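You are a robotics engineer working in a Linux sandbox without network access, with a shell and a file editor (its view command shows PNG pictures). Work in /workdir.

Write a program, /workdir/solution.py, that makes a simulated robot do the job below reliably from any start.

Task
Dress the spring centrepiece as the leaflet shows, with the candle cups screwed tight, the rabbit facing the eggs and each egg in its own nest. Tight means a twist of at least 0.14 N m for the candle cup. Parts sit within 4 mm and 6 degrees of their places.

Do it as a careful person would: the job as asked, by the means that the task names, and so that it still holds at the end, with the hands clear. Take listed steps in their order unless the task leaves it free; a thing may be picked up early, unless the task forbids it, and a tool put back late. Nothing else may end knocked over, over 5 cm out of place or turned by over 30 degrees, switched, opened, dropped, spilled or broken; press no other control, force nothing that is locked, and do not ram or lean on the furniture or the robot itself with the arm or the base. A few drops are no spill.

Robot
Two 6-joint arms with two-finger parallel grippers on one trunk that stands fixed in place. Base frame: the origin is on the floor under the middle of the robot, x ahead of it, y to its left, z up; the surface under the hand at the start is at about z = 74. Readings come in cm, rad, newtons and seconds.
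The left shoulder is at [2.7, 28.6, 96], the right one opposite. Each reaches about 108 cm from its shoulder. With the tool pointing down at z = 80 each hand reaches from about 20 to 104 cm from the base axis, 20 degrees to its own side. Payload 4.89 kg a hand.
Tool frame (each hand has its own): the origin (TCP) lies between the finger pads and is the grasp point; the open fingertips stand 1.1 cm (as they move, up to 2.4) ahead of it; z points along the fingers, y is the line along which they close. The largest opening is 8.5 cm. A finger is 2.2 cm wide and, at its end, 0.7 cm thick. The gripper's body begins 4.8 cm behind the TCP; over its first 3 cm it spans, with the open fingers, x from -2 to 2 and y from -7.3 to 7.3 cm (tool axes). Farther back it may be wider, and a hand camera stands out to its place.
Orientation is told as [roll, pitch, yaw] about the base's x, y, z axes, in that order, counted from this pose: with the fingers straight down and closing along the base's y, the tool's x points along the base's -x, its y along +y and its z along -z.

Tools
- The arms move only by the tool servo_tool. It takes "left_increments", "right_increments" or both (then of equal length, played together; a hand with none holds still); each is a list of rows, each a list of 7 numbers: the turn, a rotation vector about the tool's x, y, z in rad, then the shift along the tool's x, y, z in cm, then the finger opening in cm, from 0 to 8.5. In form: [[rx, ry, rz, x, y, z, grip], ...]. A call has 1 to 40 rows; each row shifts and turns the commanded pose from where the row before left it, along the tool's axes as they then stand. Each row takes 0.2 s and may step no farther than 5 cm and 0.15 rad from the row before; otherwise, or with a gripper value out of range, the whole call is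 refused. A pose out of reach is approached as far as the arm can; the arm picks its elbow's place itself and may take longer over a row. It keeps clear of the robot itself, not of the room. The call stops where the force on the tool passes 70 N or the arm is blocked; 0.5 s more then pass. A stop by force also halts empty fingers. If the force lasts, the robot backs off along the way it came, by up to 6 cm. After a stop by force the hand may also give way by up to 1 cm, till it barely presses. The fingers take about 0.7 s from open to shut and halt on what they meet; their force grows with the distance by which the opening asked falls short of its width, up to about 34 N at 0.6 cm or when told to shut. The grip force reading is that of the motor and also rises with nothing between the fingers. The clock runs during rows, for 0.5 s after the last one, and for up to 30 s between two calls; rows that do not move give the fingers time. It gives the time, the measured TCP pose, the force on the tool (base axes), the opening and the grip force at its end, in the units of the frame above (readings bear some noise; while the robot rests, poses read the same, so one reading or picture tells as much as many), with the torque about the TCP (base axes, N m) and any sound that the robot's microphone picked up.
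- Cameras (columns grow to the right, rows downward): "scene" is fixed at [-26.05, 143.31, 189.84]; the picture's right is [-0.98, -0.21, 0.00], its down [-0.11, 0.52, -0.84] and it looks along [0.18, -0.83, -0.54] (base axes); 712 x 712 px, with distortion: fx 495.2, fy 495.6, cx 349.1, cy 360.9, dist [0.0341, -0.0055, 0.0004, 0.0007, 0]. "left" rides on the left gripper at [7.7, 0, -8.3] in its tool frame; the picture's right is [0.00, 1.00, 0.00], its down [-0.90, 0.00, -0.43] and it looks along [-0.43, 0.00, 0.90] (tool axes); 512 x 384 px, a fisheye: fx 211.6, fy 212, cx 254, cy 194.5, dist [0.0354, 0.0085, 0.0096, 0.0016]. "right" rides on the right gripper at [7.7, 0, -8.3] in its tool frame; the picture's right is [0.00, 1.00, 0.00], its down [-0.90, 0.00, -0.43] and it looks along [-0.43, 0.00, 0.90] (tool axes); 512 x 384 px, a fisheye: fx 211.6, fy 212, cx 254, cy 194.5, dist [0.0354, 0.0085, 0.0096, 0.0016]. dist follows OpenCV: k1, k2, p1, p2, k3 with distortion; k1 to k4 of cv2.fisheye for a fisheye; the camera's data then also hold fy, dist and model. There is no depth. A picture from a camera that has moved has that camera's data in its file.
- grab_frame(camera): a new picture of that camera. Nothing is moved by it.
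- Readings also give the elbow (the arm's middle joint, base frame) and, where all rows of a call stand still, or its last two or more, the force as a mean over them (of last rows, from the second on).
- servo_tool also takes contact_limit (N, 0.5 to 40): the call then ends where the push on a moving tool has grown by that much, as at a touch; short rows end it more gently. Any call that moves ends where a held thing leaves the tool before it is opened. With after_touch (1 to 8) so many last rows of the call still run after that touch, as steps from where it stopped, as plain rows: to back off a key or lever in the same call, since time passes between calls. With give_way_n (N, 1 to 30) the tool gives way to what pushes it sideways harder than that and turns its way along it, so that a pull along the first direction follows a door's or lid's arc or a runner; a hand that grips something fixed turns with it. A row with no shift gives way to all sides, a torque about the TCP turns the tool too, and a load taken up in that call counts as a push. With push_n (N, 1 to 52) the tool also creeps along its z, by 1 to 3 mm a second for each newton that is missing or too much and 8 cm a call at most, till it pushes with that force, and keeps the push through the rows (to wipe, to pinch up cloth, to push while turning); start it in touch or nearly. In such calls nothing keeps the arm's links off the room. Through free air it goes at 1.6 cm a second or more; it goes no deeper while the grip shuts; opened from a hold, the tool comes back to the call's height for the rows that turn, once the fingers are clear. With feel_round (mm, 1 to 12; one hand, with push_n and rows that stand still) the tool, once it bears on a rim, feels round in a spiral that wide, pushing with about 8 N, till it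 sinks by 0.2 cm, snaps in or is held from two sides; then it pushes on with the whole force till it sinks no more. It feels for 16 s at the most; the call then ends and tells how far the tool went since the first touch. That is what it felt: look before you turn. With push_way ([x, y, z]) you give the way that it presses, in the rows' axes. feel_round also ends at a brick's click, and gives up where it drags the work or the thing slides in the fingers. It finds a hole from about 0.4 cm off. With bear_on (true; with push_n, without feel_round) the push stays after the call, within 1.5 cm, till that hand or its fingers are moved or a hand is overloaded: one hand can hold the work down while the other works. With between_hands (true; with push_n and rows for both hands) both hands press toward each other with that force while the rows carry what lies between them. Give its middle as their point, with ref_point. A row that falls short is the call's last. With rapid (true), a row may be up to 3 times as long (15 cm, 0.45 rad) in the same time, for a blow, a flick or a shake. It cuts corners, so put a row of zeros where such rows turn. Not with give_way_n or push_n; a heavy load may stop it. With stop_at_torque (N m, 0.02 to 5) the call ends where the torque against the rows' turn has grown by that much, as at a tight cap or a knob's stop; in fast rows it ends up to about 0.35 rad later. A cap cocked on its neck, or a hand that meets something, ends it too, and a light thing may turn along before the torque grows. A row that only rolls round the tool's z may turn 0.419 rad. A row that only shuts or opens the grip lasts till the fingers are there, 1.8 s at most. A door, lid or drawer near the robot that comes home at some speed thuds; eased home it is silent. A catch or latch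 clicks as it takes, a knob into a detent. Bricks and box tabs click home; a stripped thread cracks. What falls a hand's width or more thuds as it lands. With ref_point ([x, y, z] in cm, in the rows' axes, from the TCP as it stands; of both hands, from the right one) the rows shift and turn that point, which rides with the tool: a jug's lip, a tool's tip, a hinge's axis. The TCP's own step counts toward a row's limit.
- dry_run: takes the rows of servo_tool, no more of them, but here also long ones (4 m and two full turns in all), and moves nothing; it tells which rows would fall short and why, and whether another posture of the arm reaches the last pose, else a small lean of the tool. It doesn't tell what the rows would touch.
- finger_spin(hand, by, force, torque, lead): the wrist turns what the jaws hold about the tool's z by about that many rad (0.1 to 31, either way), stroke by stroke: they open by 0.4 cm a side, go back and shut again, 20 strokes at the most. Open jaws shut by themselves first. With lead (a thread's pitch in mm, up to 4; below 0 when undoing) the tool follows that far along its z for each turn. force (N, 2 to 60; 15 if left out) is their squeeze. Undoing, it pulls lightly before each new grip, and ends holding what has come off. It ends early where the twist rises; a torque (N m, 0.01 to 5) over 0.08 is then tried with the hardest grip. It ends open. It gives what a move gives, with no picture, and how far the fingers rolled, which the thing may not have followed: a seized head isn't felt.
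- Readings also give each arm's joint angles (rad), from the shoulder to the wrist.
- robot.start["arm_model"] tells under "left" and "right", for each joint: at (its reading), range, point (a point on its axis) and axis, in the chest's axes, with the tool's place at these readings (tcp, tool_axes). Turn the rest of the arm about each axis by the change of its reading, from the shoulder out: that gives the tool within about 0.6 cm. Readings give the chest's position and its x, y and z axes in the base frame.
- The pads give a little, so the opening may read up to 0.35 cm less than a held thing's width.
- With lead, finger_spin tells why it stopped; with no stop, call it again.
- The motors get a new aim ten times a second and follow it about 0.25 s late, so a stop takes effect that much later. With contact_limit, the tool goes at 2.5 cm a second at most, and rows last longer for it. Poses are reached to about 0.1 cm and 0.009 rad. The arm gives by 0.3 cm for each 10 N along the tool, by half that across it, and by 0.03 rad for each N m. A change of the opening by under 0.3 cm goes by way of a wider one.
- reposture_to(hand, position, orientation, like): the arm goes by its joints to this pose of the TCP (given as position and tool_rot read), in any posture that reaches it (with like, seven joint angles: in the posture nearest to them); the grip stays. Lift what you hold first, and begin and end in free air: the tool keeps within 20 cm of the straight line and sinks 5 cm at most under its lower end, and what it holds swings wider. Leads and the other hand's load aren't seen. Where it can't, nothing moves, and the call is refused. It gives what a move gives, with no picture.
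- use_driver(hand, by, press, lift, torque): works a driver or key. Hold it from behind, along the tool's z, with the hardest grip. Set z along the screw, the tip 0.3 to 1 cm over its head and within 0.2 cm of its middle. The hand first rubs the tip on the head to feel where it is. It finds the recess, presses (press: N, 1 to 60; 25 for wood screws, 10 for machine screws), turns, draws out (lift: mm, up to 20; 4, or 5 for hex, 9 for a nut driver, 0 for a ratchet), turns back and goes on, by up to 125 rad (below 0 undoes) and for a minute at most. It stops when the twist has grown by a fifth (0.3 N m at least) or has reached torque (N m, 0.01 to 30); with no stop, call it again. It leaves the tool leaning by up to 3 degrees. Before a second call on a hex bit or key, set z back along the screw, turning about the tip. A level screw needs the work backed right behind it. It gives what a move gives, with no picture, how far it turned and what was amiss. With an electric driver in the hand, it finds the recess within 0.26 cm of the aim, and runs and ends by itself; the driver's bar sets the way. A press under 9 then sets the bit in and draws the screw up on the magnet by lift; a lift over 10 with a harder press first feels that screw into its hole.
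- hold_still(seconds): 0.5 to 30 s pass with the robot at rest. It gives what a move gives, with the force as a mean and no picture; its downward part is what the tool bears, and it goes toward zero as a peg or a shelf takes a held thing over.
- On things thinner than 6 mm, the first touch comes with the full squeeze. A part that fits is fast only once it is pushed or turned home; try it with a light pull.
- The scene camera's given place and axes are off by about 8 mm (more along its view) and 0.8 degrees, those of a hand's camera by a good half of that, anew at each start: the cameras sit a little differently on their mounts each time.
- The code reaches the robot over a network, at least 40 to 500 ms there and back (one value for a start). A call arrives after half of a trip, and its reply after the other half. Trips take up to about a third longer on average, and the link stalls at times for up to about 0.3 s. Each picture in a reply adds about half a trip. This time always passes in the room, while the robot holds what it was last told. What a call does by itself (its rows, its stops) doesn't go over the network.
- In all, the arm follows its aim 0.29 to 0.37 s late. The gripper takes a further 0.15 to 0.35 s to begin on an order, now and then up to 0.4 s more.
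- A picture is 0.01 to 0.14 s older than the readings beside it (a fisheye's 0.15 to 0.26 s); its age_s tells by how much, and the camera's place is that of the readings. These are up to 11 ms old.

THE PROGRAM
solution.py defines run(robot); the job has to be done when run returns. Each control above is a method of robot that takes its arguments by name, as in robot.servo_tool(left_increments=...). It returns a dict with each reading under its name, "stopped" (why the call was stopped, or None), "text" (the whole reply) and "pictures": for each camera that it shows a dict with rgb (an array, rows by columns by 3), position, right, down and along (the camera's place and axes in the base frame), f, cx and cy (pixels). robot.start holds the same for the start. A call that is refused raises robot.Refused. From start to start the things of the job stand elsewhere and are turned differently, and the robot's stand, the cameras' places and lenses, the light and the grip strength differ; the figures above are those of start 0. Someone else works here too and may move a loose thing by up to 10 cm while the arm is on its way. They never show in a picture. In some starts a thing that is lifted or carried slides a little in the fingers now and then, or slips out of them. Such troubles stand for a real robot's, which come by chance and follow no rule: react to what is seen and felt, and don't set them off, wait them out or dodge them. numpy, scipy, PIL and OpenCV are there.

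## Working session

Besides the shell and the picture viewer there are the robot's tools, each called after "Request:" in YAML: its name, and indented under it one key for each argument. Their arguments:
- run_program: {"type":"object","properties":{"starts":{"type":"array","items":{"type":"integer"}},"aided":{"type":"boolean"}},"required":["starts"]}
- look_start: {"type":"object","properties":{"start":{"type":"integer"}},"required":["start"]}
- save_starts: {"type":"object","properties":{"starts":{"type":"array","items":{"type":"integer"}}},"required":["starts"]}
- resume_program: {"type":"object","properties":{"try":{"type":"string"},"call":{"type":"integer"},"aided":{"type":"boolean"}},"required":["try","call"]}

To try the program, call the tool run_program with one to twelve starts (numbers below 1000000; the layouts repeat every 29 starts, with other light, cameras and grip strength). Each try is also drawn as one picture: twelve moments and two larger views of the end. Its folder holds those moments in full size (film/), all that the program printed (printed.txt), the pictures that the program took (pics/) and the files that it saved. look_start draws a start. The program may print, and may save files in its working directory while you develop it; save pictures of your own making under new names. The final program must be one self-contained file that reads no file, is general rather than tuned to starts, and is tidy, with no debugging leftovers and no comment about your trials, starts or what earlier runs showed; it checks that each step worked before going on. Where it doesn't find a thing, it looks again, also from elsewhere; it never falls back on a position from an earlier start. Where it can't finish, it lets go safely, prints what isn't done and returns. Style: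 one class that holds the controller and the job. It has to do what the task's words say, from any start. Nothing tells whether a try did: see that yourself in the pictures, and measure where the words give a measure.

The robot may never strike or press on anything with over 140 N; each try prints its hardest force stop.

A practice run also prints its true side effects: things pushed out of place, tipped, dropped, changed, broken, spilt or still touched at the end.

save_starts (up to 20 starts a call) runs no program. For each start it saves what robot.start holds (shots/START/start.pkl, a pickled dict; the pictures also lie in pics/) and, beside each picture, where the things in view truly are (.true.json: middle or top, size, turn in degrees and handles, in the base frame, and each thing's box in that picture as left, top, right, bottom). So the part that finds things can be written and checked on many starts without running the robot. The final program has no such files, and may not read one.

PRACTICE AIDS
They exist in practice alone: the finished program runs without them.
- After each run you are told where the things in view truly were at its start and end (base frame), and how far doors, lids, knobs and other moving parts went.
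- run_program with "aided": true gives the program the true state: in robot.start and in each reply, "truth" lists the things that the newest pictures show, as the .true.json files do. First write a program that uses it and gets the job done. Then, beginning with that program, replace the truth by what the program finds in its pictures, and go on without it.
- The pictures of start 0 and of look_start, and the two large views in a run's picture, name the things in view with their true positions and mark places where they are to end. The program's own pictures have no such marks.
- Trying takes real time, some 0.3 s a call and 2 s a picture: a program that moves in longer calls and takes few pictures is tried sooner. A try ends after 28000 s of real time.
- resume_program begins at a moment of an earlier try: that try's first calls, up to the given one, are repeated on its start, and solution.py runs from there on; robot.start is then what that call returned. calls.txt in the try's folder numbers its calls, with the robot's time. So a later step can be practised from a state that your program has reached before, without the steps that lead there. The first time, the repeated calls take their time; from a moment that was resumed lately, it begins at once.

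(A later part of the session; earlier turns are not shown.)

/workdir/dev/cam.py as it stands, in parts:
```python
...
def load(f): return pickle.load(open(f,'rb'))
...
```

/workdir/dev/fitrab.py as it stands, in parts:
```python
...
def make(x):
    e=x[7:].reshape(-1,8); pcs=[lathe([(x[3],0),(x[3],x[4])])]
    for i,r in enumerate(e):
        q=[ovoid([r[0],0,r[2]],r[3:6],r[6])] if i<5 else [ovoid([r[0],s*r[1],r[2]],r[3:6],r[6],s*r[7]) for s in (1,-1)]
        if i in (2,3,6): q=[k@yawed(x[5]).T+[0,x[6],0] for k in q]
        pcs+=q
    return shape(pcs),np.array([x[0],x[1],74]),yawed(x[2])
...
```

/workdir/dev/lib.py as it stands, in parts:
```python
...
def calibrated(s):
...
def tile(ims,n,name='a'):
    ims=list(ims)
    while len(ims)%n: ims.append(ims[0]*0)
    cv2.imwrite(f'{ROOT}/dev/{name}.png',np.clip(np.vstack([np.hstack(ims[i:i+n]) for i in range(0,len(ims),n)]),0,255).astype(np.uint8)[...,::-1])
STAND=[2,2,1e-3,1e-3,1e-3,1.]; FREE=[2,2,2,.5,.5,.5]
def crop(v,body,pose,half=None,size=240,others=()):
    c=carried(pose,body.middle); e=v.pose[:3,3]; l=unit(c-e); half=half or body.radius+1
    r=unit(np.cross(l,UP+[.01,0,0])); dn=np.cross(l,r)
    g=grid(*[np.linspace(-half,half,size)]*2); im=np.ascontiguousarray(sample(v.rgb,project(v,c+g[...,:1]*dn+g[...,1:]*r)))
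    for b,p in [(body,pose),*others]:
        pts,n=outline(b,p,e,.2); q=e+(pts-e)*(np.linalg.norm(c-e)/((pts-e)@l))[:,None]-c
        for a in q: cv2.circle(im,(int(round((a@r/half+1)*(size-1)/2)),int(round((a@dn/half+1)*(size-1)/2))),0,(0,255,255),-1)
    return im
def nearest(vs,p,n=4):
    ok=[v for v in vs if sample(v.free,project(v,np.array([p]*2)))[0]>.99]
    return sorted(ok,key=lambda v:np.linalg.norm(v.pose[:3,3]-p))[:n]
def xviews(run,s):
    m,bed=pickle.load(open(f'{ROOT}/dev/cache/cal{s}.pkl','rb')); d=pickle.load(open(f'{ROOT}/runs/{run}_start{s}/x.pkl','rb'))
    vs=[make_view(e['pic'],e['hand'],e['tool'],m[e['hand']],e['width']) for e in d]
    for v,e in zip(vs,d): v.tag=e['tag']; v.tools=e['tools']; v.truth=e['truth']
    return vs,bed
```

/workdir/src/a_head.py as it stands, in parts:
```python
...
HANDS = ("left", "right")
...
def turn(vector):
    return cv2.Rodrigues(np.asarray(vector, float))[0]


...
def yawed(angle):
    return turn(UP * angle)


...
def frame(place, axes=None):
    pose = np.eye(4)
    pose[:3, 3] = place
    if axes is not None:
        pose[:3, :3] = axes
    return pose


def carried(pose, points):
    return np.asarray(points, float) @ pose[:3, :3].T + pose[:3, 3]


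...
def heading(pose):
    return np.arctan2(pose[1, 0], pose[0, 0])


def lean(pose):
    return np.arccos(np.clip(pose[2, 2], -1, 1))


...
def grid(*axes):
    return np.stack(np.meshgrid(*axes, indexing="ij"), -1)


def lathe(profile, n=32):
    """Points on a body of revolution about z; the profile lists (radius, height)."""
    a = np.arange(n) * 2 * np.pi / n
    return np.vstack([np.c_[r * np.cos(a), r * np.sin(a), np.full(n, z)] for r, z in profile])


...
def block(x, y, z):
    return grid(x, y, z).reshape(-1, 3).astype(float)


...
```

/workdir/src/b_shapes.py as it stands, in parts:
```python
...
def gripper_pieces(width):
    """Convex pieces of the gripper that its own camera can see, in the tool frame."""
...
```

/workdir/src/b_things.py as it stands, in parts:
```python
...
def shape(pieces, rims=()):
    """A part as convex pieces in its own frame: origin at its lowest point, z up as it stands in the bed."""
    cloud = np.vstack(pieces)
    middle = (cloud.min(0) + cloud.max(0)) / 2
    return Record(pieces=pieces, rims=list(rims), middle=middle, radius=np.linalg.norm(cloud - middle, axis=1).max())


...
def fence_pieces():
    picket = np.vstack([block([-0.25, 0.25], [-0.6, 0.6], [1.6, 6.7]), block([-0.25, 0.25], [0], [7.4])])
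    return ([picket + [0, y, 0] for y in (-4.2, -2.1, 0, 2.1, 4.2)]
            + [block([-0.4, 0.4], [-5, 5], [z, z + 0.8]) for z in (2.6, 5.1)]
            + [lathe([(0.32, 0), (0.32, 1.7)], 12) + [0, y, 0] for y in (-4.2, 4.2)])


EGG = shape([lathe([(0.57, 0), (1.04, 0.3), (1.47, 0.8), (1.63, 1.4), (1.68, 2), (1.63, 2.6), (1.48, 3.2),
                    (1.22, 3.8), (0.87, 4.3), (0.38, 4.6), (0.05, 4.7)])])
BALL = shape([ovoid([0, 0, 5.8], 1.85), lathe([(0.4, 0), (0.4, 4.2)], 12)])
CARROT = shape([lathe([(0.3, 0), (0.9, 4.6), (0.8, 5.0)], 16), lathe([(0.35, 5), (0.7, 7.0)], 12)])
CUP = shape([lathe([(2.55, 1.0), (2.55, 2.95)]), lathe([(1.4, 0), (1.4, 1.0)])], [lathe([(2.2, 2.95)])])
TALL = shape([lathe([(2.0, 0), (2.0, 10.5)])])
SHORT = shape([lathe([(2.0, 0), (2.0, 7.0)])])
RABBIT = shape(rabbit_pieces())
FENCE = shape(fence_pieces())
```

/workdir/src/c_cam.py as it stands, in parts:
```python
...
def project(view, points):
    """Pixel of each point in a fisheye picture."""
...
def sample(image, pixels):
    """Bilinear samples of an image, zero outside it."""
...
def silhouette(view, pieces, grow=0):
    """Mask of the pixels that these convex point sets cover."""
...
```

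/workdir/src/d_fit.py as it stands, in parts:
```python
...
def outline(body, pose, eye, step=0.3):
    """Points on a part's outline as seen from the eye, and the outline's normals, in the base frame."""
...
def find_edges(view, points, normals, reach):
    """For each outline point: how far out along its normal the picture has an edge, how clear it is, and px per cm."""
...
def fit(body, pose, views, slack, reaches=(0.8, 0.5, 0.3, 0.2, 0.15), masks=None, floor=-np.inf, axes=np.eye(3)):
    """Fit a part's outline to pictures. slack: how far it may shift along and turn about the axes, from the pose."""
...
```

View /workdir/dev/a.png

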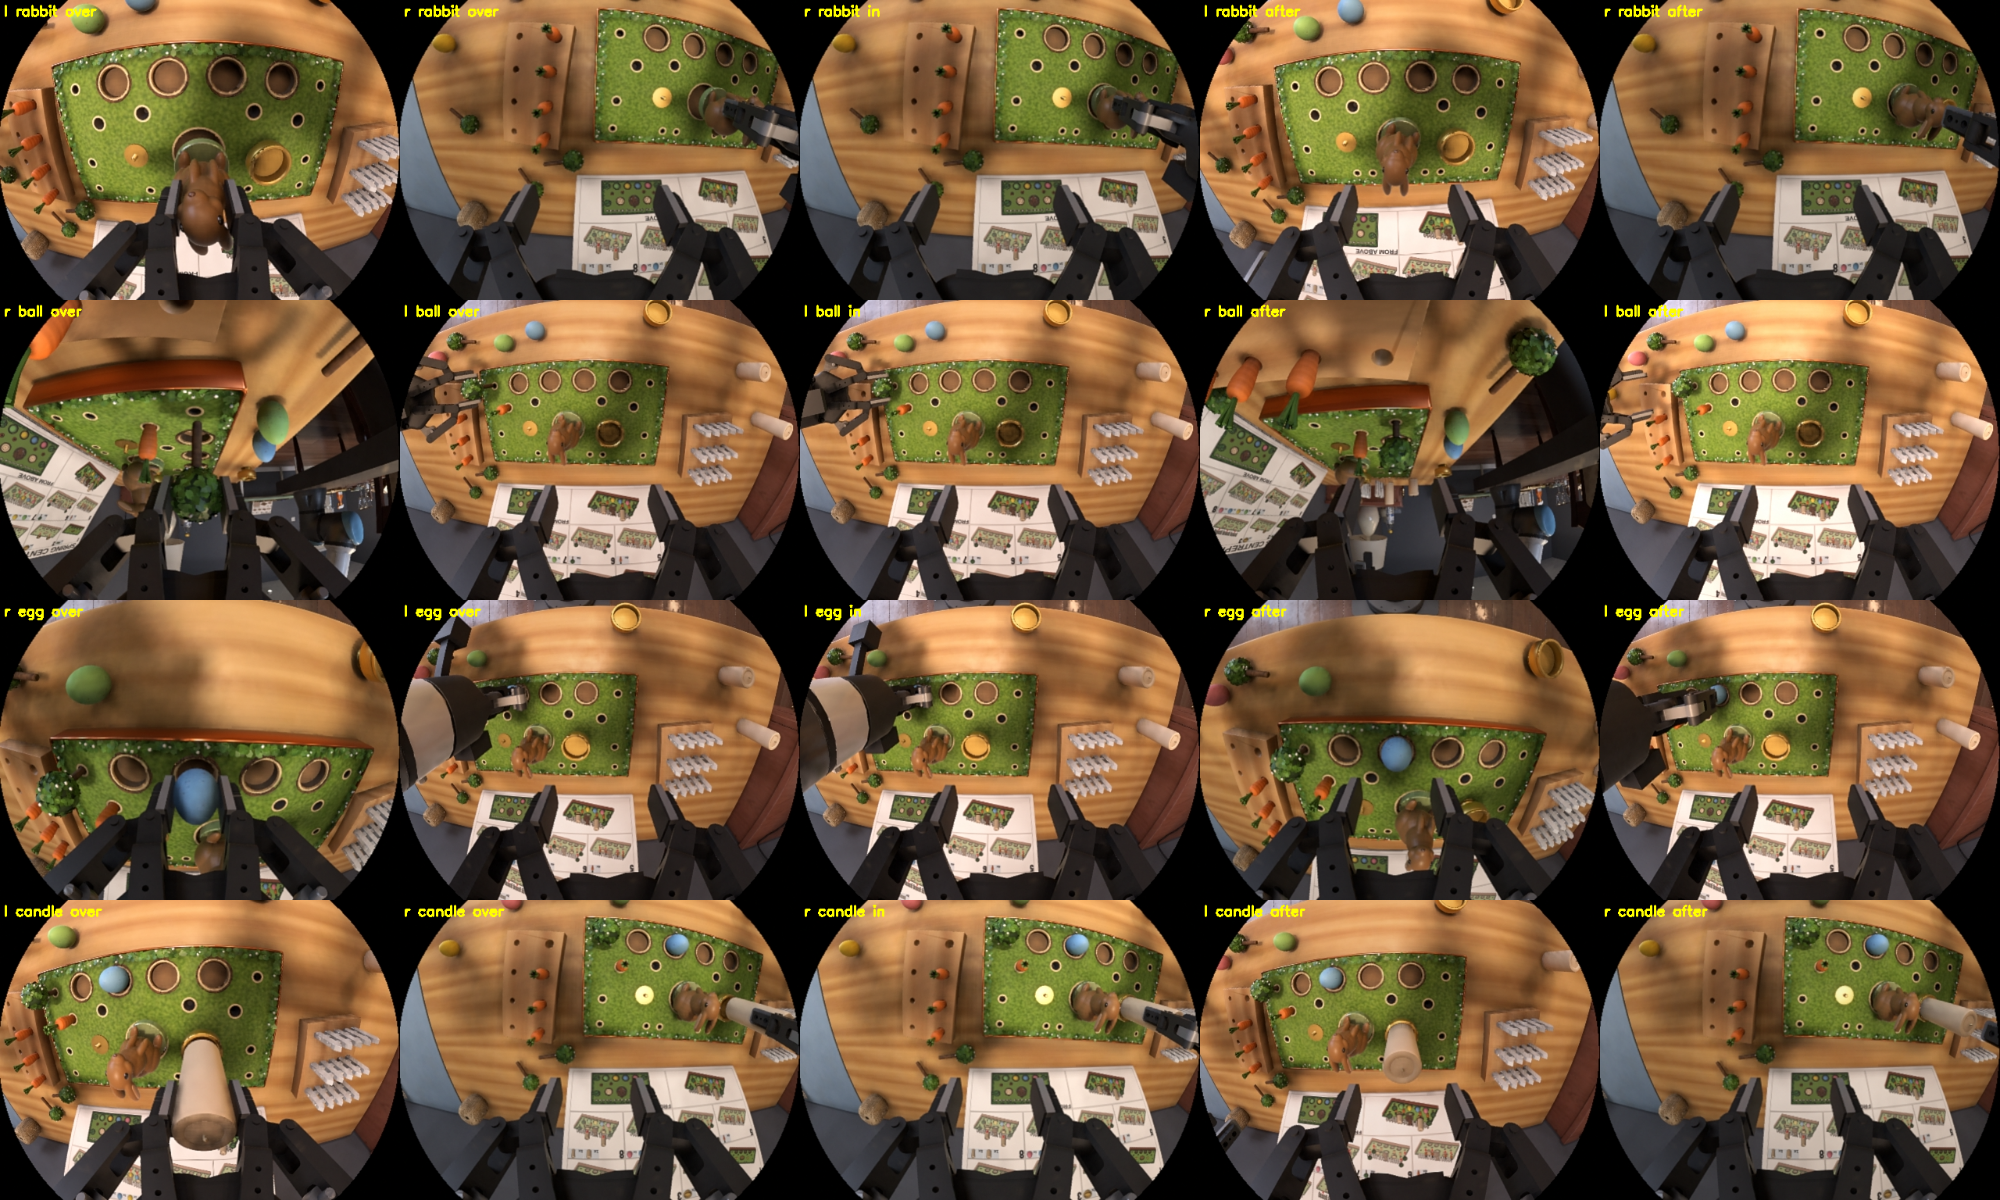

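```bash
cd /workdir && cat > dev/t_shape.py <<'E'
exec(open('/workdir/dev/lib.py').read())
def othermask(v,w):
    o=[h for h in HANDS if h!=v.hand][0]
    v.free=v.free*~silhouette(v,[carried(v.tools[o],p) for p in gripper_pieces(w)],2)
def tune(make,p,cases,step=.12,rounds=4):
    p=np.array(p,float)
    def val(p):
        b=make(*p); t=0
        for vs,pose,floor in cases:
            for v in vs:
                pts,n=outline(b,pose,v.pose[:3,3],.15); k=(sample(v.free,project(v,pts))>.99)&(pts[:,2]>floor)
                if k.sum()<5: continue
                o,c,sc=find_edges(v,pts[k],n[k],.25); t+=(c*np.exp(-.5*(o/.08)**2)).mean()
        return t
    best=val(p)
    for r in range(rounds):
        for i in range(len(p)):
            for s in (1,-1):
                while True:
                    q=p.copy(); q[i]+=s*step; v=val(q)
                    if v<=best: break
                    p,best=q,v
        step/=2
    return p,best/sum(len(c[0]) for c in cases)
if __name__=='__main__':
    vs,bed=xviews('011',1); cup=frame([44.27,10.71,74]); held=np.linalg.inv(vs[1].tools['left'])@cup
    for v in vs[3:]: othermask(v,5)
    mk=lambda r,z0,h,ri,rf,hf,r0,dx:shape([lathe([(r0,z0),(r,z0+.25),(r,h-.1),(r-.1,h)])+[dx,0,0],lathe([(rf,0),(rf,hf),(.7,1.)])+[dx,0,0]],[lathe([(ri,h)])+[dx,0,0]])
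    cases=[([v],v.tools['left']@held if i else cup,0) for i,v in enumerate(vs[:10]) if i!=3]
    p,s=tune(mk,[2.5,1.35,3.2,2.15,1.5,.4,2.4,0],cases); print('cup',p,s); C=mk(*p)
    ims=[crop(c[0][0],C,c[1],4,300) for c in cases[:6]]
    v1,bed,T,m=calibrated(1); x,_=xviews('013',1)
    G=np.linalg.inv(x[9].tools['right'])@frame([54.12,-19.79,74.75])
    cases=[([x[8],x[9]],frame([54.12,-19.79,74.75]),76.7),([x[10]],x[10].tools['right']@G,0),([x[11]],x[11].tools['right']@G,0),([x[14],x[19],x[22],x[27],x[30]],bed@frame([-2,-12.2,1]),77)]
    cases+=[(nearest(v1,np.array(t['centre']),3),frame(np.array(t['centre'])-[0,0,3.75]),76.7) for t in T if 'carrot' in t['name']]
    mk=lambda a,b,c,d,e,f,g,h:shape([lathe([(a,0),(b,2),(c,3.5),(d,4.4),(e,f)],16),lathe([(g,5),(h,7.2)],12)])
    p,s=tune(mk,[.3,.68,.86,.9,.7,5,.3,.6],cases,.08); print('carrot',p,s); C=mk(*p)
    ims+=[crop(v,C,c[1],4.5,300) for c in cases[:4] for v in c[0]][:6]
    def mk(t,w,rt,z1,z2,sh,ends):
        picket=np.vstack([block([-t,t],[-w,w],[1.6,sh]),block([-t,t],[0],[7.4])])
        return shape([picket+[0,y,0] for y in (-4.2,-2.1,0,2.1,4.2)]+[block([-rt,rt],[-ends,ends],[z,z+.8]) for z in (z1,z2)])
    cases=[(nearest(v1,np.array(t['centre']),4),fit(FENCE,frame(np.array(t['centre'])-[0,0,3.7],yawed(np.radians(t['yaw']+90))),nearest(v1,np.array(t['centre'])),STAND,floor=76.7).pose,76.7) for t in T if 'fence' in t['name']]
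    p,s=tune(mk,[.4,.6,.25,2.6,5.1,6.7,5],cases,.08,2); print('fence',p,s); C=mk(*p)
    ims+=[crop(v,C,c[1],6,300) for c in cases[:2] for v in c[0][:3]]
    for body,idx,pose in [(RABBIT,[6,14,15,23,30,31,39],bed@frame([2.18,0,2.3],yawed(np.pi))),(TALL,[38,39],bed@frame([2.4,7.8,5])),(EGG,[30,38,39],bed@frame([-6.6,-3.12,1.7]))]:
        f=fit(body,pose,[x[i] for i in idx],FREE,floor=77 if body is not TALL else 80.3); q=np.linalg.inv(bed)@f.pose
        print(q[:3,3],np.degrees(lean(q)),np.degrees(heading(q)),f.score,f.spread); ims+=[crop(x[i],body,f.pose,None,300) for i in idx[:2]]
    tile(ims,6)
E
time python dev/t_shape.py
```

```text
cup [2.52 1.28 3.26 2.47 1.38 0.52 2.34 0.12] 0.8044127701431842
carrot [0.32 0.7  0.85 0.92 0.78 5.   0.16 0.41] 0.7426071360437426
fence [0.4  0.6  0.21 2.24 4.82 6.54 4.88] 0.7292339376817377
[ 1.72 -0.37  2.36] 5.902268308418226 -178.74783352069247 0.528745762006734 [0.04 0.02 0.04 0.01 0.01 0.02]
[2.44 7.77 4.67] 0.2419035477950266 12.602213636449054 0.9107786456087056 [0.03 0.04 0.05 0.01 0.01 0.15]
[-6.92 -3.01  1.85] 3.6381579196242955 -0.44029685051073914 0.9122057145527076 [0.03 0.03 0.07 0.06 0.06 0.23]
real	0m21.749s
user	0m20.742s
sys	0m1.139s
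```

View /workdir/dev/a.png

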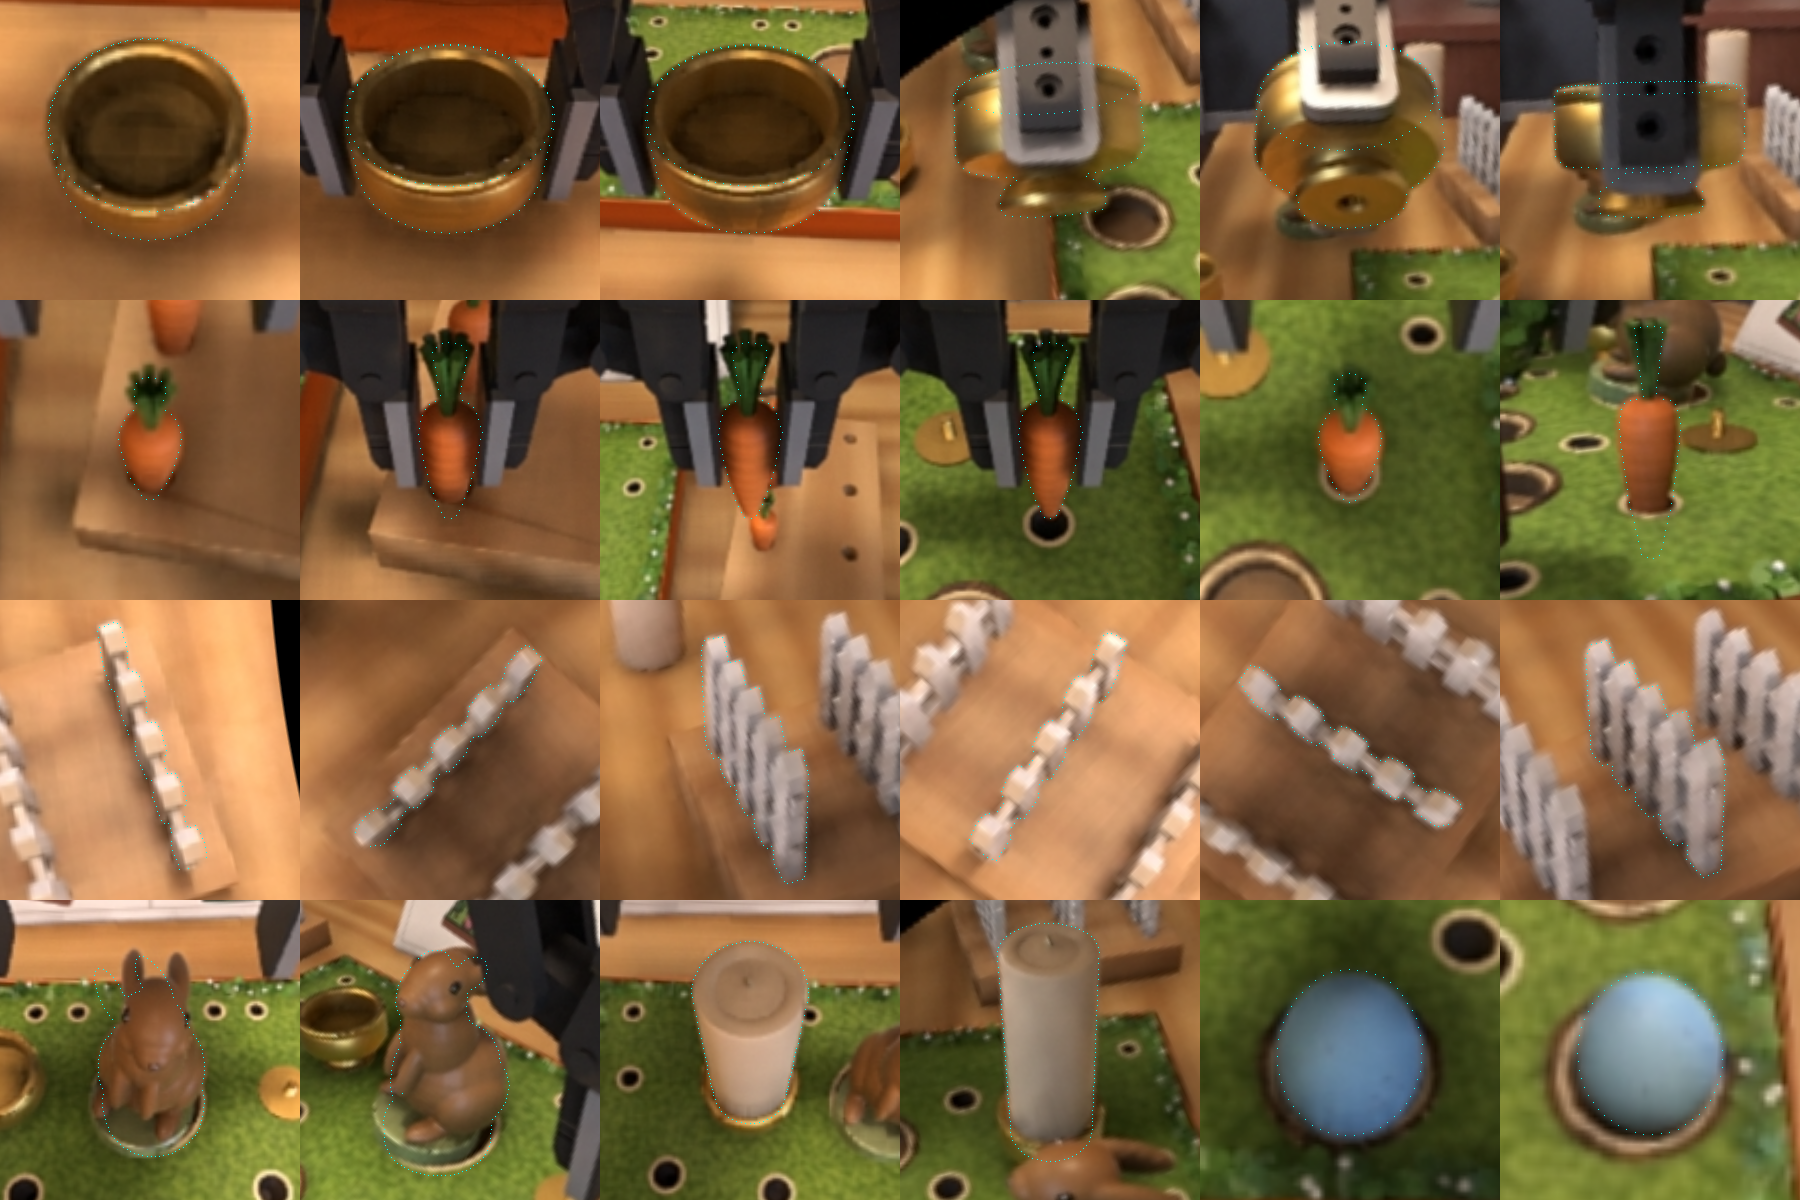

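```bash
cd /workdir && python - <<'E'
s=open('src/b_things.py').read()
s=s.replace("block([-0.25, 0.25], [-0.6, 0.6], [1.6, 6.7]), block([-0.25, 0.25], [0], [7.4])","block([-0.4, 0.4], [-0.6, 0.6], [1.6, 6.65]), block([-0.4, 0.4], [0], [7.4])")
s=s.replace("block([-0.4, 0.4], [-5, 5], [z, z + 0.8]) for z in (2.6, 5.1)","block([-0.22, 0.22], [-4.95, 4.95], [z, z + 0.8]) for z in (2.5, 5.0)")
s=s.replace("lathe([(0.3, 0), (0.9, 4.6), (0.8, 5.0)], 16), lathe([(0.35, 5), (0.7, 7.0)], 12)","lathe([(0.3, 0), (0.69, 2), (0.85, 3.5), (0.91, 4.4), (0.78, 5.0)], 16),\n                lathe([(0.25, 5), (0.58, 7.35)], 12)")
s=s.replace("[lathe([(2.55, 1.0), (2.55, 2.95)]), lathe([(1.4, 0), (1.4, 1.0)])], [lathe([(2.2, 2.95)])]","[lathe([(2.35, 1.3), (2.5, 1.55), (2.5, 3.1), (2.4, 3.2)]), lathe([(1.45, 0), (1.45, 0.4), (0.8, 1.0)])],\n            [lathe([(2.15, 3.15)])]")
open('src/b_things.py','w').write(s)
E
cat > dev/t_ex.py <<'E'
# exhaustive contour search for upright cups, candles, rabbit -> labels
exec(open('/workdir/dev/lib.py').read())
def sweep(body,vs,spots,yaws=(0,)):
    best=np.zeros(len(spots)); arg=np.zeros(len(spots))
    cells=np.round(spots[:,:2]/8).astype(int)
    for yaw in yaws:
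        tot=np.zeros(len(spots)); cnt=np.zeros(len(spots))
        for c in np.unique(cells,axis=0):
            k=(cells==c).all(1); mid=np.r_[c*8,74.]
            for v in nearest(vs,mid+[0,0,3],3):
                pts,n=outline(body,frame(mid,yawed(yaw)),v.pose[:3,3],.8); P=pts[None]+(spots[k]-mid)[:,None]
                a,b=project(v,P+.3*n),project(v,P-.3*n); ok=sample(v.free,a)>.99
                tot[k]+=(np.minimum(np.linalg.norm(sample(v.edges,a)-sample(v.edges,b),axis=2)/.2,1)*ok).mean(1); cnt[k]+=ok.mean(1)
        sc=tot/(cnt+.3); arg[sc>best]=yaw; best=np.maximum(best,sc)
    return best,arg
out={}; ims=[]
for s in range(13):
    vs,bed,T,m=calibrated(s); vs=[v for v in vs if v.tag=='survey']
    spots=grid(np.arange(-25,34,.5)+bed[0,3],np.arange(-12,58,.5)+bed[1,3],[74.]).reshape(-1,3); q=carried(np.linalg.inv(bed),spots)
    ok=~((abs(q[:,0])<12)&(abs(q[:,1])<20))&~((q[:,0]>16)&(q[:,1]<20))
    for t in T: ok&=np.linalg.norm(spots[:,:2]-t['centre'][:2],axis=1)>(7 if 'fence' in t['name'] else 4)
    spots=spots[ok]; out[s]=[]
    for name,body,n,yaws in [('cup',CUP,2,[0]),('tall',TALL,1,[0]),('short',SHORT,1,[0]),('rabbit',RABBIT,1,[0,3.14])]:
        sc,arg=sweep(body,vs,spots,yaws); c=[]
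        for i in range(7):
            j=sc.argmax(); sc[np.linalg.norm(spots-spots[j],axis=1)<3]=0; nv=nearest(vs,spots[j]+[0,0,3],3)
            p=frame(spots[j])
            if name=='rabbit':
                p=max([fit(body,frame(spots[j],yawed(a)),nv[:2],STAND,(1,.6)) for a in np.arange(0,6.2,.785)],key=lambda f:f.score).pose
            c.append(fit(body,p,nv,STAND))
            if name=='rabbit' and i==2: break
        c.sort(key=lambda f:-f.score); print(s,name,np.array([f.score for f in c]),flush=True)
        for f in c[:n]:
            out[s].append((name,f.pose)); spots=spots[np.linalg.norm(spots-f.pose[:3,3],axis=1)>4.5]; ims.append(crop(nearest(vs,f.pose[:3,3])[0],body,f.pose,None,130))
pickle.dump(out,open('/workdir/dev/cache/labels.pkl','wb')); tile(ims,15)
E
time python dev/t_ex.py
```

```text
0 cup [0.64 0.59 0.45 0.36 0.35 0.33 0.32]
0 tall [0.76 0.44 0.44 0.34 0.28 0.28 0.25]
0 short [0.77 0.47 0.43 0.36 0.31 0.29 0.25]
0 rabbit [0.79 0.35 0.3 ]
1 cup [0.73 0.65 0.42 0.39 0.33 0.33 0.24]
1 tall [0.83 0.44 0.37 0.33 0.3  0.27 0.26]
1 short [0.77 0.46 0.34 0.32 0.29 0.27 0.26]
1 rabbit [0.9  0.39 0.36]
2 cup [0.75 0.72 0.47 0.38 0.36 0.34 0.3 ]
2 tall [0.85 0.61 0.47 0.38 0.38 0.37 0.31]
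2 short [0.86 0.48 0.48 0.4  0.39 0.36 0.31]
2 rabbit [0.83 0.41 0.4 ]
3 cup [0.72 0.6  0.52 0.47 0.43 0.41 0.39]
3 tall [0.84 0.5  0.42 0.4  0.37 0.36 0.27]
3 short [0.87 0.48 0.46 0.44 0.41 0.36 0.34]
3 rabbit [0.42 0.31 0.29]
4 cup [0.76 0.66 0.55 0.48 0.46 0.45 0.43]
4 tall [0.91 0.55 0.48 0.42 0.41 0.39 0.37]
4 short [0.85 0.47 0.44 0.43 0.41 0.39 0.22]
4 rabbit [0.42 0.39 0.34]
5 cup [0.71 0.68 0.5  0.4  0.34 0.33 0.24]
5 tall [0.83 0.44 0.4  0.34 0.33 0.27 0.25]
5 short [0.83 0.47 0.4  0.31 0.31 0.3  0.21]
5 rabbit [0.86 0.35 0.31]
6 cup [0.69 0.67 0.47 0.39 0.38 0.37 0.32]
6 tall [0.88 0.51 0.38 0.33 0.32 0.3  0.29]
6 short [0.84 0.52 0.4  0.4  0.36 0.33 0.3 ]
6 rabbit [0.86 0.41 0.24]
7 cup [0.71 0.61 0.47 0.39 0.34 0.33 0.28]
7 tall [0.87 0.6  0.39 0.38 0.34 0.3  0.27]
7 short [0.8  0.5  0.4  0.33 0.33 0.29 0.27]
7 rabbit [0.41 0.34 0.32]
8 cup [0.65 0.65 0.5  0.45 0.42 0.41 0.41]
8 tall [0.89 0.52 0.51 0.44 0.42 0.42 0.4 ]
8 short [0.86 0.54 0.54 0.51 0.38 0.37 0.26]
8 rabbit [0.86 0.52 0.38]
9 cup [0.7  0.65 0.5  0.41 0.34 0.34 0.34]
9 tall [0.83 0.52 0.41 0.4  0.32 0.32 0.3 ]
9 short [0.84 0.5  0.45 0.37 0.36 0.35 0.34]
9 rabbit [0.4  0.39 0.38]
10 cup [0.67 0.63 0.58 0.51 0.5  0.47 0.43]
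10 tall [0.8  0.55 0.49 0.47 0.45 0.35 0.35]
10 short [0.86 0.57 0.56 0.52 0.47 0.39 0.38]
10 rabbit [0.51 0.44 0.36]
11 cup [0.71 0.65 0.55 0.55 0.5  0.44 0.41]
11 tall [0.77 0.54 0.5  0.43 0.42 0.4  0.35]
11 short [0.83 0.57 0.56 0.55 0.54 0.36 0.35]
11 rabbit [0.58 0.56 0.47]
12 cup [0.71 0.69 0.44 0.37 0.33 0.33 0.29]
12 tall [0.79 0.57 0.38 0.32 0.32 0.29 0.25]
12 short [0.85 0.53 0.36 0.34 0.29 0.29 0.25]
12 rabbit [0.91 0.38 0.36]
real	4m42.052s
user	4m40.084s
sys	0m1.425s
```

View /workdir/dev/a.png

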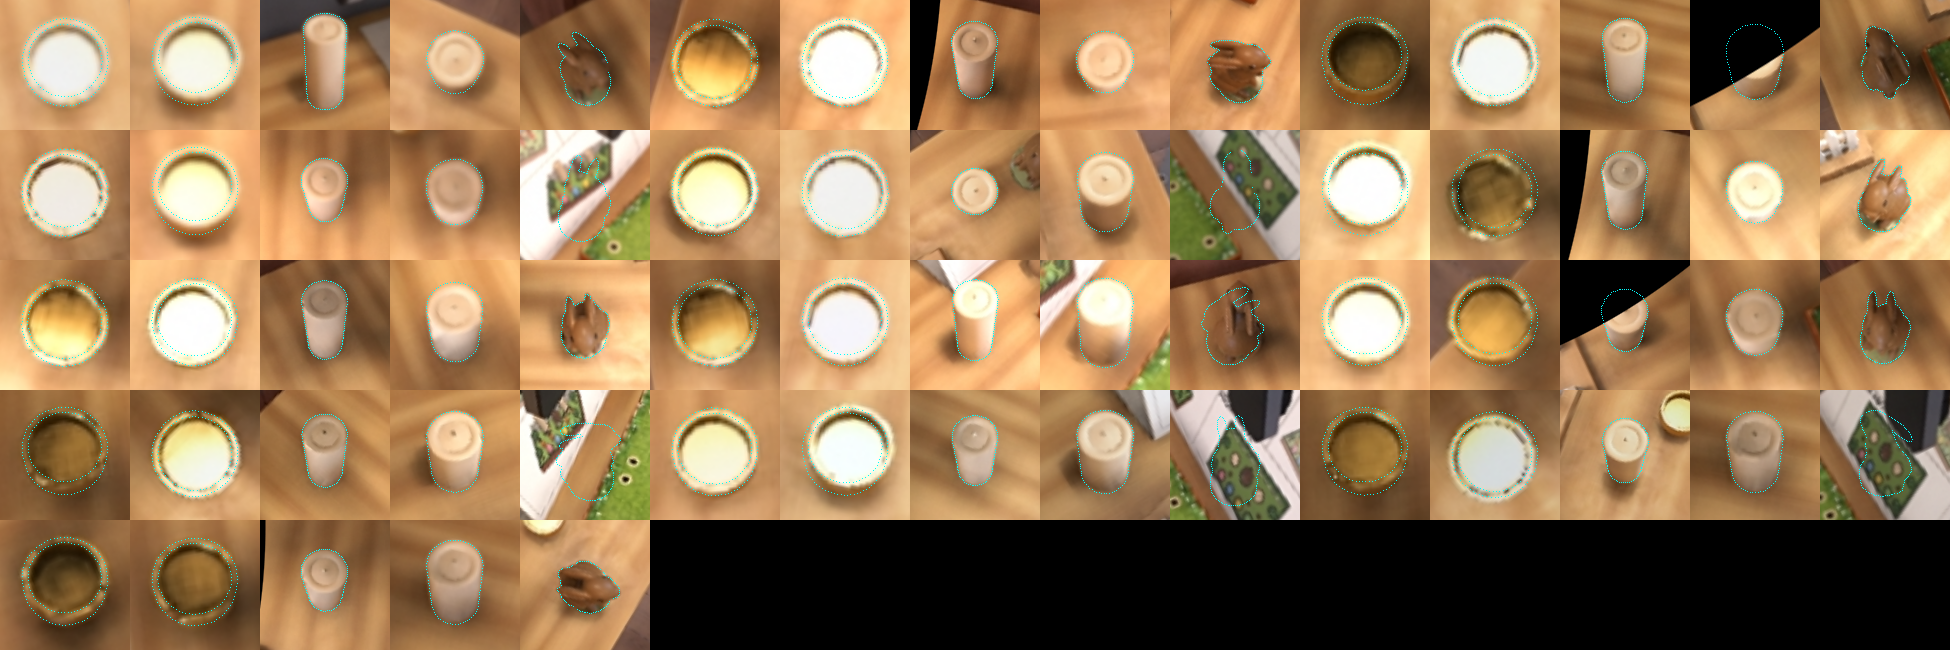

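```bash
cd /workdir && cat > dev/t_col.py <<'E'
exec(open('/workdir/dev/lib.py').read())
L=pickle.load(open('/workdir/dev/cache/labels.pkl','rb')); B=dict(cup=CUP,tall=TALL,short=SHORT,rabbit=RABBIT)
def feat(rgb):
    r,g,b=np.log(rgb+8).transpose(2,0,1); return np.dstack([r-g,g-b,(r+2*g+b)/4])
data={}; woods=[]
rng=np.random.default_rng(0)
def add(k,F,mask,n=60):
    f=F[mask]
    if len(f): data.setdefault(k,[]).append(f[rng.integers(len(f),size=n)])
er=lambda m,k=3:cv2.erode(m.astype(np.uint8),np.ones((k,k)))>0
for s in range(13):
    vs,bed,T,m=calibrated(s); things=[]
    for n,p in L[s]:
        if n=='rabbit' and s in(3,4,7,9,10,11): continue
        things.append(('candle' if n in('tall','short') else n,[carried(p,q) for q in B[n].pieces]))
    for t in T:
        c=np.array(t['centre'])
        if 'egg' in t['name']: things.append(('egg',[EGG.pieces[0]+c-[0,0,2.35]]))
        if 'carrot' in t['name']: things.append(('carrot',[lathe([(.7,2.4),(.85,4.9)])+c-[0,0,3.75]])); things.append(('leaves',[lathe([(.3,5.6),(.5,7.2)])+c-[0,0,3.75]]))
        if 'fence' in t['name']: things.append(('fence',[carried(frame(c-[0,0,3.7],yawed(np.radians(t['yaw']+90))),q) for q in FENCE.pieces[:5]]))
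        if 'ball' in t['name'] and t['tilt']==90:
            n=nearest(vs,c,3); fs=[]
            for a in np.radians(t['yaw'])+np.array([1,-1])*np.pi/2:
                R=yawed(a)@turn([0,np.pi/2,0]); fs.append(fit(BALL,frame(c-R[:,2]*3.8,R),n,FREE,(.4,.2)))
            p=max(fs,key=lambda f:f.score).pose; things+=[('ball',[carried(p,BALL.pieces[0])]),('stem',[carried(p,lathe([(.4,.1),(.4,3.5)]))])]
    for v in vs:
        if v.tag!='survey': continue
        F=feat(cv2.GaussianBlur(v.rgb,(0,0),.7)); free=v.free>0
        tab=silhouette(v,[carried(bed,block(np.linspace(a,a+8,3),np.linspace(b,b+9,3),[0])) for a in np.arange(-20,10,8) for b in np.arange(-45,45,9)])
        bm=silhouette(v,[carried(bed,block(np.linspace(-10.3,10.3,5),np.linspace(b,b+6.1,3),[0,2.8])) for b in np.arange(-18.3,18,6.1)],2)
        ms=[silhouette(v,p) for n,p in things]; allm=np.sum(ms,0)
        wm=er(tab&free&~bm&(allm==0),7); w=np.median(F[wm],0); woods.append((s,v.hand=='left',*w)); F=F-w
        add('wood',F,wm,300); add('moss',F,er(bm&free,15))
        for (n,p),k in zip(things,ms):
            k=er(k&free&(allm==1),3)
            if k.sum()>8: add(n,F,k)
data={k:np.vstack(v) for k,v in data.items()}; pickle.dump(data,open('/workdir/dev/cache/col.pkl','wb'))
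woods=np.array(woods); print(woods[::4]); print(woods[:8])
for k,f in data.items(): print(k,np.percentile(f,[5,50,95],axis=0).T.tolist().__repr__()[:0],*np.percentile(f,[5,50,95],axis=0).T)
E
cat > dev/t_plot.py <<'E'
import pickle,numpy as np,cv2
d=pickle.load(open('/workdir/dev/cache/col.pkl','rb'))
C=dict(wood=(0,140,255),moss=(0,200,100),cup=(0,255,255),candle=(255,200,255),rabbit=(0,0,255),egg=(255,150,0),carrot=(100,100,255),leaves=(255,255,0),fence=(255,255,255),ball=(0,130,0),stem=(200,0,200))
a=np.zeros((800,1700,3),np.uint8)
for i,(k,f) in enumerate([(k,d[k]) for k in C]):
    f=f[np.random.permutation(len(f))[:2500]]
    for x,y,l in f:
        cv2.circle(a,(int(480+x*480),int(330-y*330)),0,C[k],-1); cv2.circle(a,(int(1380+x*480),int(250-l*300)),0,C[k],-1)
    cv2.putText(a,k,(5,20+20*i),0,.6,C[k],1)
for t in np.arange(-.8,.7,.2):
    for o in (480,1380): cv2.putText(a,'%.1f'%t,(int(o+t*480)-10,790),0,.4,(200,200,200))
for t in np.arange(-1.6,1,.2):
    cv2.putText(a,'%.1f'%t,(850,int(330-t*330)),0,.4,(200,200,200)); cv2.putText(a,'%.1f'%t,(1660,int(250-t*300)),0,.4,(200,200,200))
cv2.imwrite('/workdir/dev/a.png',a)
E
time python dev/t_col.py; python dev/t_plot.py
```

```text
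[[ 0.    1.    0.3   0.42  5.06]
 [ 0.    0.    0.33  0.43  4.9 ]
 [ 1.    1.    0.35  0.46  5.04]
 [ 1.    0.    0.3   0.43  4.99]
 [ 2.    1.    0.29  0.44  5.07]
 [ 2.    0.    0.3   0.43  4.97]
 [ 3.    1.    0.33  0.43  5.15]
 [ 3.    0.    0.31  0.41  4.9 ]
 [ 4.    1.    0.3   0.43  5.  ]
 [ 4.    0.    0.3   0.41  4.97]
 [ 5.    1.    0.23  0.38  5.29]
 [ 5.    0.    0.28  0.41  4.98]
 [ 6.    1.    0.27  0.38  5.24]
 [ 6.    0.    0.27  0.36  5.09]
 [ 7.    1.    0.29  0.39  5.2 ]
 [ 7.    0.    0.29  0.42  4.99]
 [ 8.    1.    0.29  0.41  5.07]
 [ 8.    0.    0.3   0.38  4.87]
 [ 9.    1.    0.29  0.43  5.05]
 [ 9.    0.    0.25  0.37  5.04]
 [10.    1.    0.24  0.37  5.13]
 [10.    0.    0.31  0.4   4.98]
 [11.    1.    0.27  0.41  4.98]
 [11.    0.    0.29  0.4   4.99]
 [12.    1.    0.29  0.42  5.06]
 [12.    0.    0.28  0.4   4.94]]
[[0.   1.   0.3  0.42 5.06]
 [0.   1.   0.31 0.4  4.93]
 [0.   1.   0.34 0.45 4.71]
 [0.   1.   0.32 0.44 4.86]
 [0.   0.   0.33 0.43 4.9 ]
 [0.   0.   0.32 0.39 4.8 ]
 [0.   0.   0.33 0.39 4.65]
 [0.   0.   0.33 0.44 4.85]]
wood  [-0.05  0.    0.06] [-0.09 -0.    0.08] [-0.46  0.    0.26]
moss  [-0.47 -0.42  0.01] [-0.07  0.39  0.52] [-0.64 -0.16  0.13]
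cup  [-0.3   0.01  0.17] [-0.36  0.25  0.63] [-0.88 -0.22  0.54]
candle  [-0.23 -0.13  0.03] [-0.34 -0.23 -0.03] [-0.38  0.17  0.51]
rabbit  [-0.24  0.05  0.17] [-0.17 -0.    0.18] [-1.02 -0.56 -0.15]
fence  [-0.26 -0.21 -0.1 ] [-0.44 -0.36 -0.21] [-0.29  0.16  0.44]
carrot  [0.23 0.35 0.5 ] [0.09 0.27 0.56] [-0.92 -0.42 -0.03]
ball  [-0.6  -0.49 -0.24] [-0.08  0.27  0.53] [-1.19 -0.65 -0.2 ]
egg  [-0.54 -0.25  0.33] [-0.6  -0.06  0.79] [-0.54  0.02  0.37]
leaves  [-0.45 -0.3  -0.11] [0.17 0.33 0.65] [-1.36 -0.72 -0.42]
stem  [0.01 0.07 0.14] [-0.1   0.    0.16] [-0.96 -0.67 -0.36]
real	0m16.719s
user	0m16.432s
sys	0m0.448s
```

View /workdir/dev/a.png

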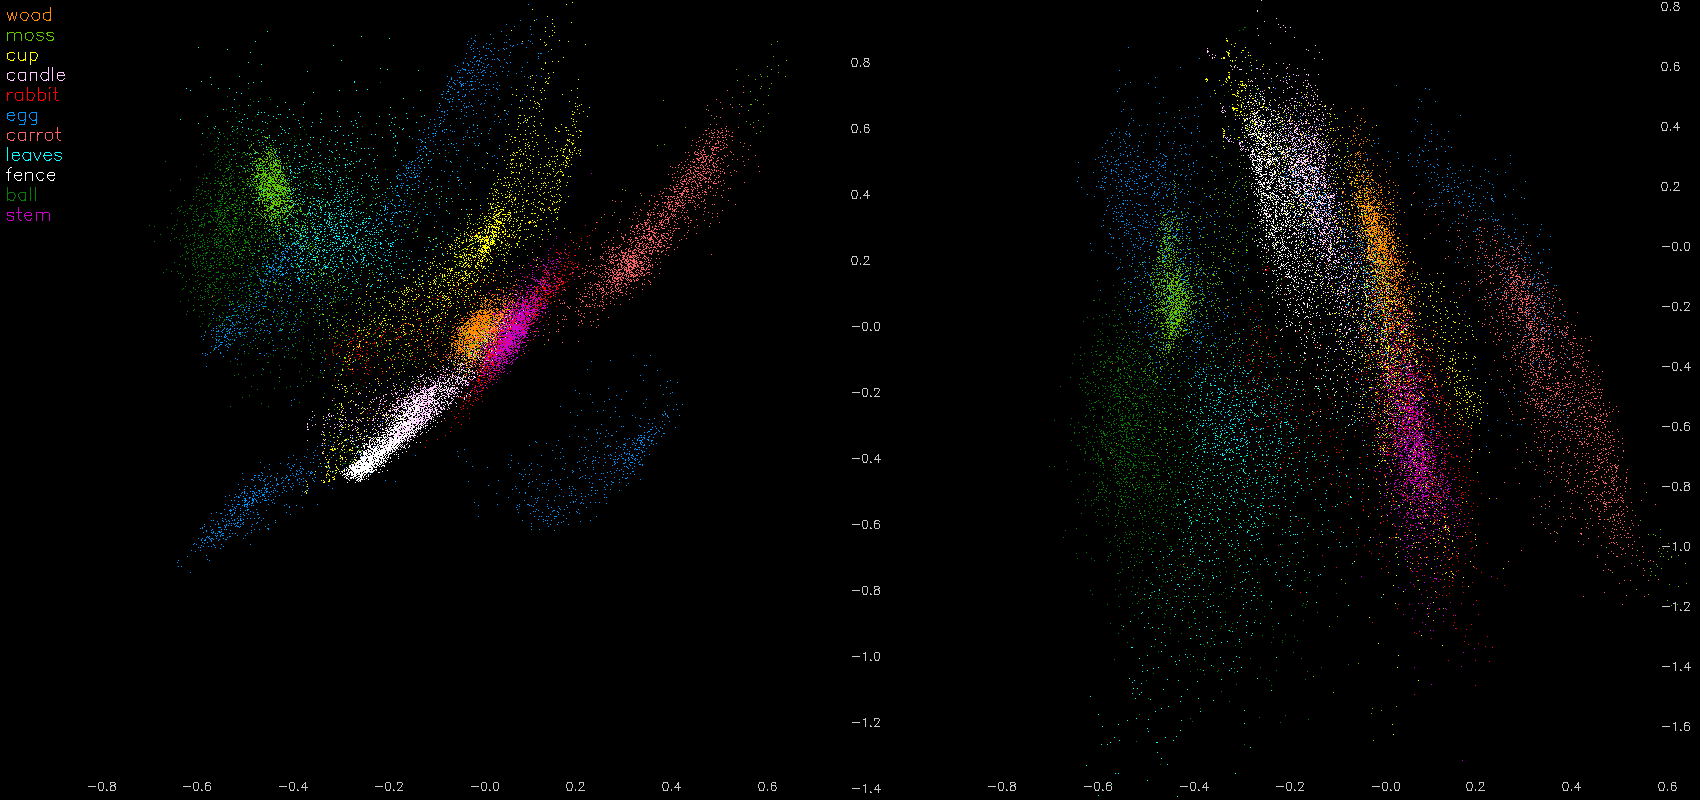

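```bash
cd /workdir && python - <<'E'
exec(open('/workdir/dev/lib.py').read())
ims=[pickle.load(open(f'shots/{s}/start.pkl','rb'))['pictures']['scene']['rgb'] for s in (4,1)]
tile([cv2.resize(i[150:650,:500],(900,900),interpolation=cv2.INTER_CUBIC) for i in ims],2)
print({k:v for k,v in pickle.load(open(f'shots/4/start.pkl','rb'))['pictures']['scene'].items() if k in('position','along')})
E
```

```text
{'position': array([-25.87, 182.97, 199.95]), 'along': array([ 0.06, -0.85, -0.52])}
```

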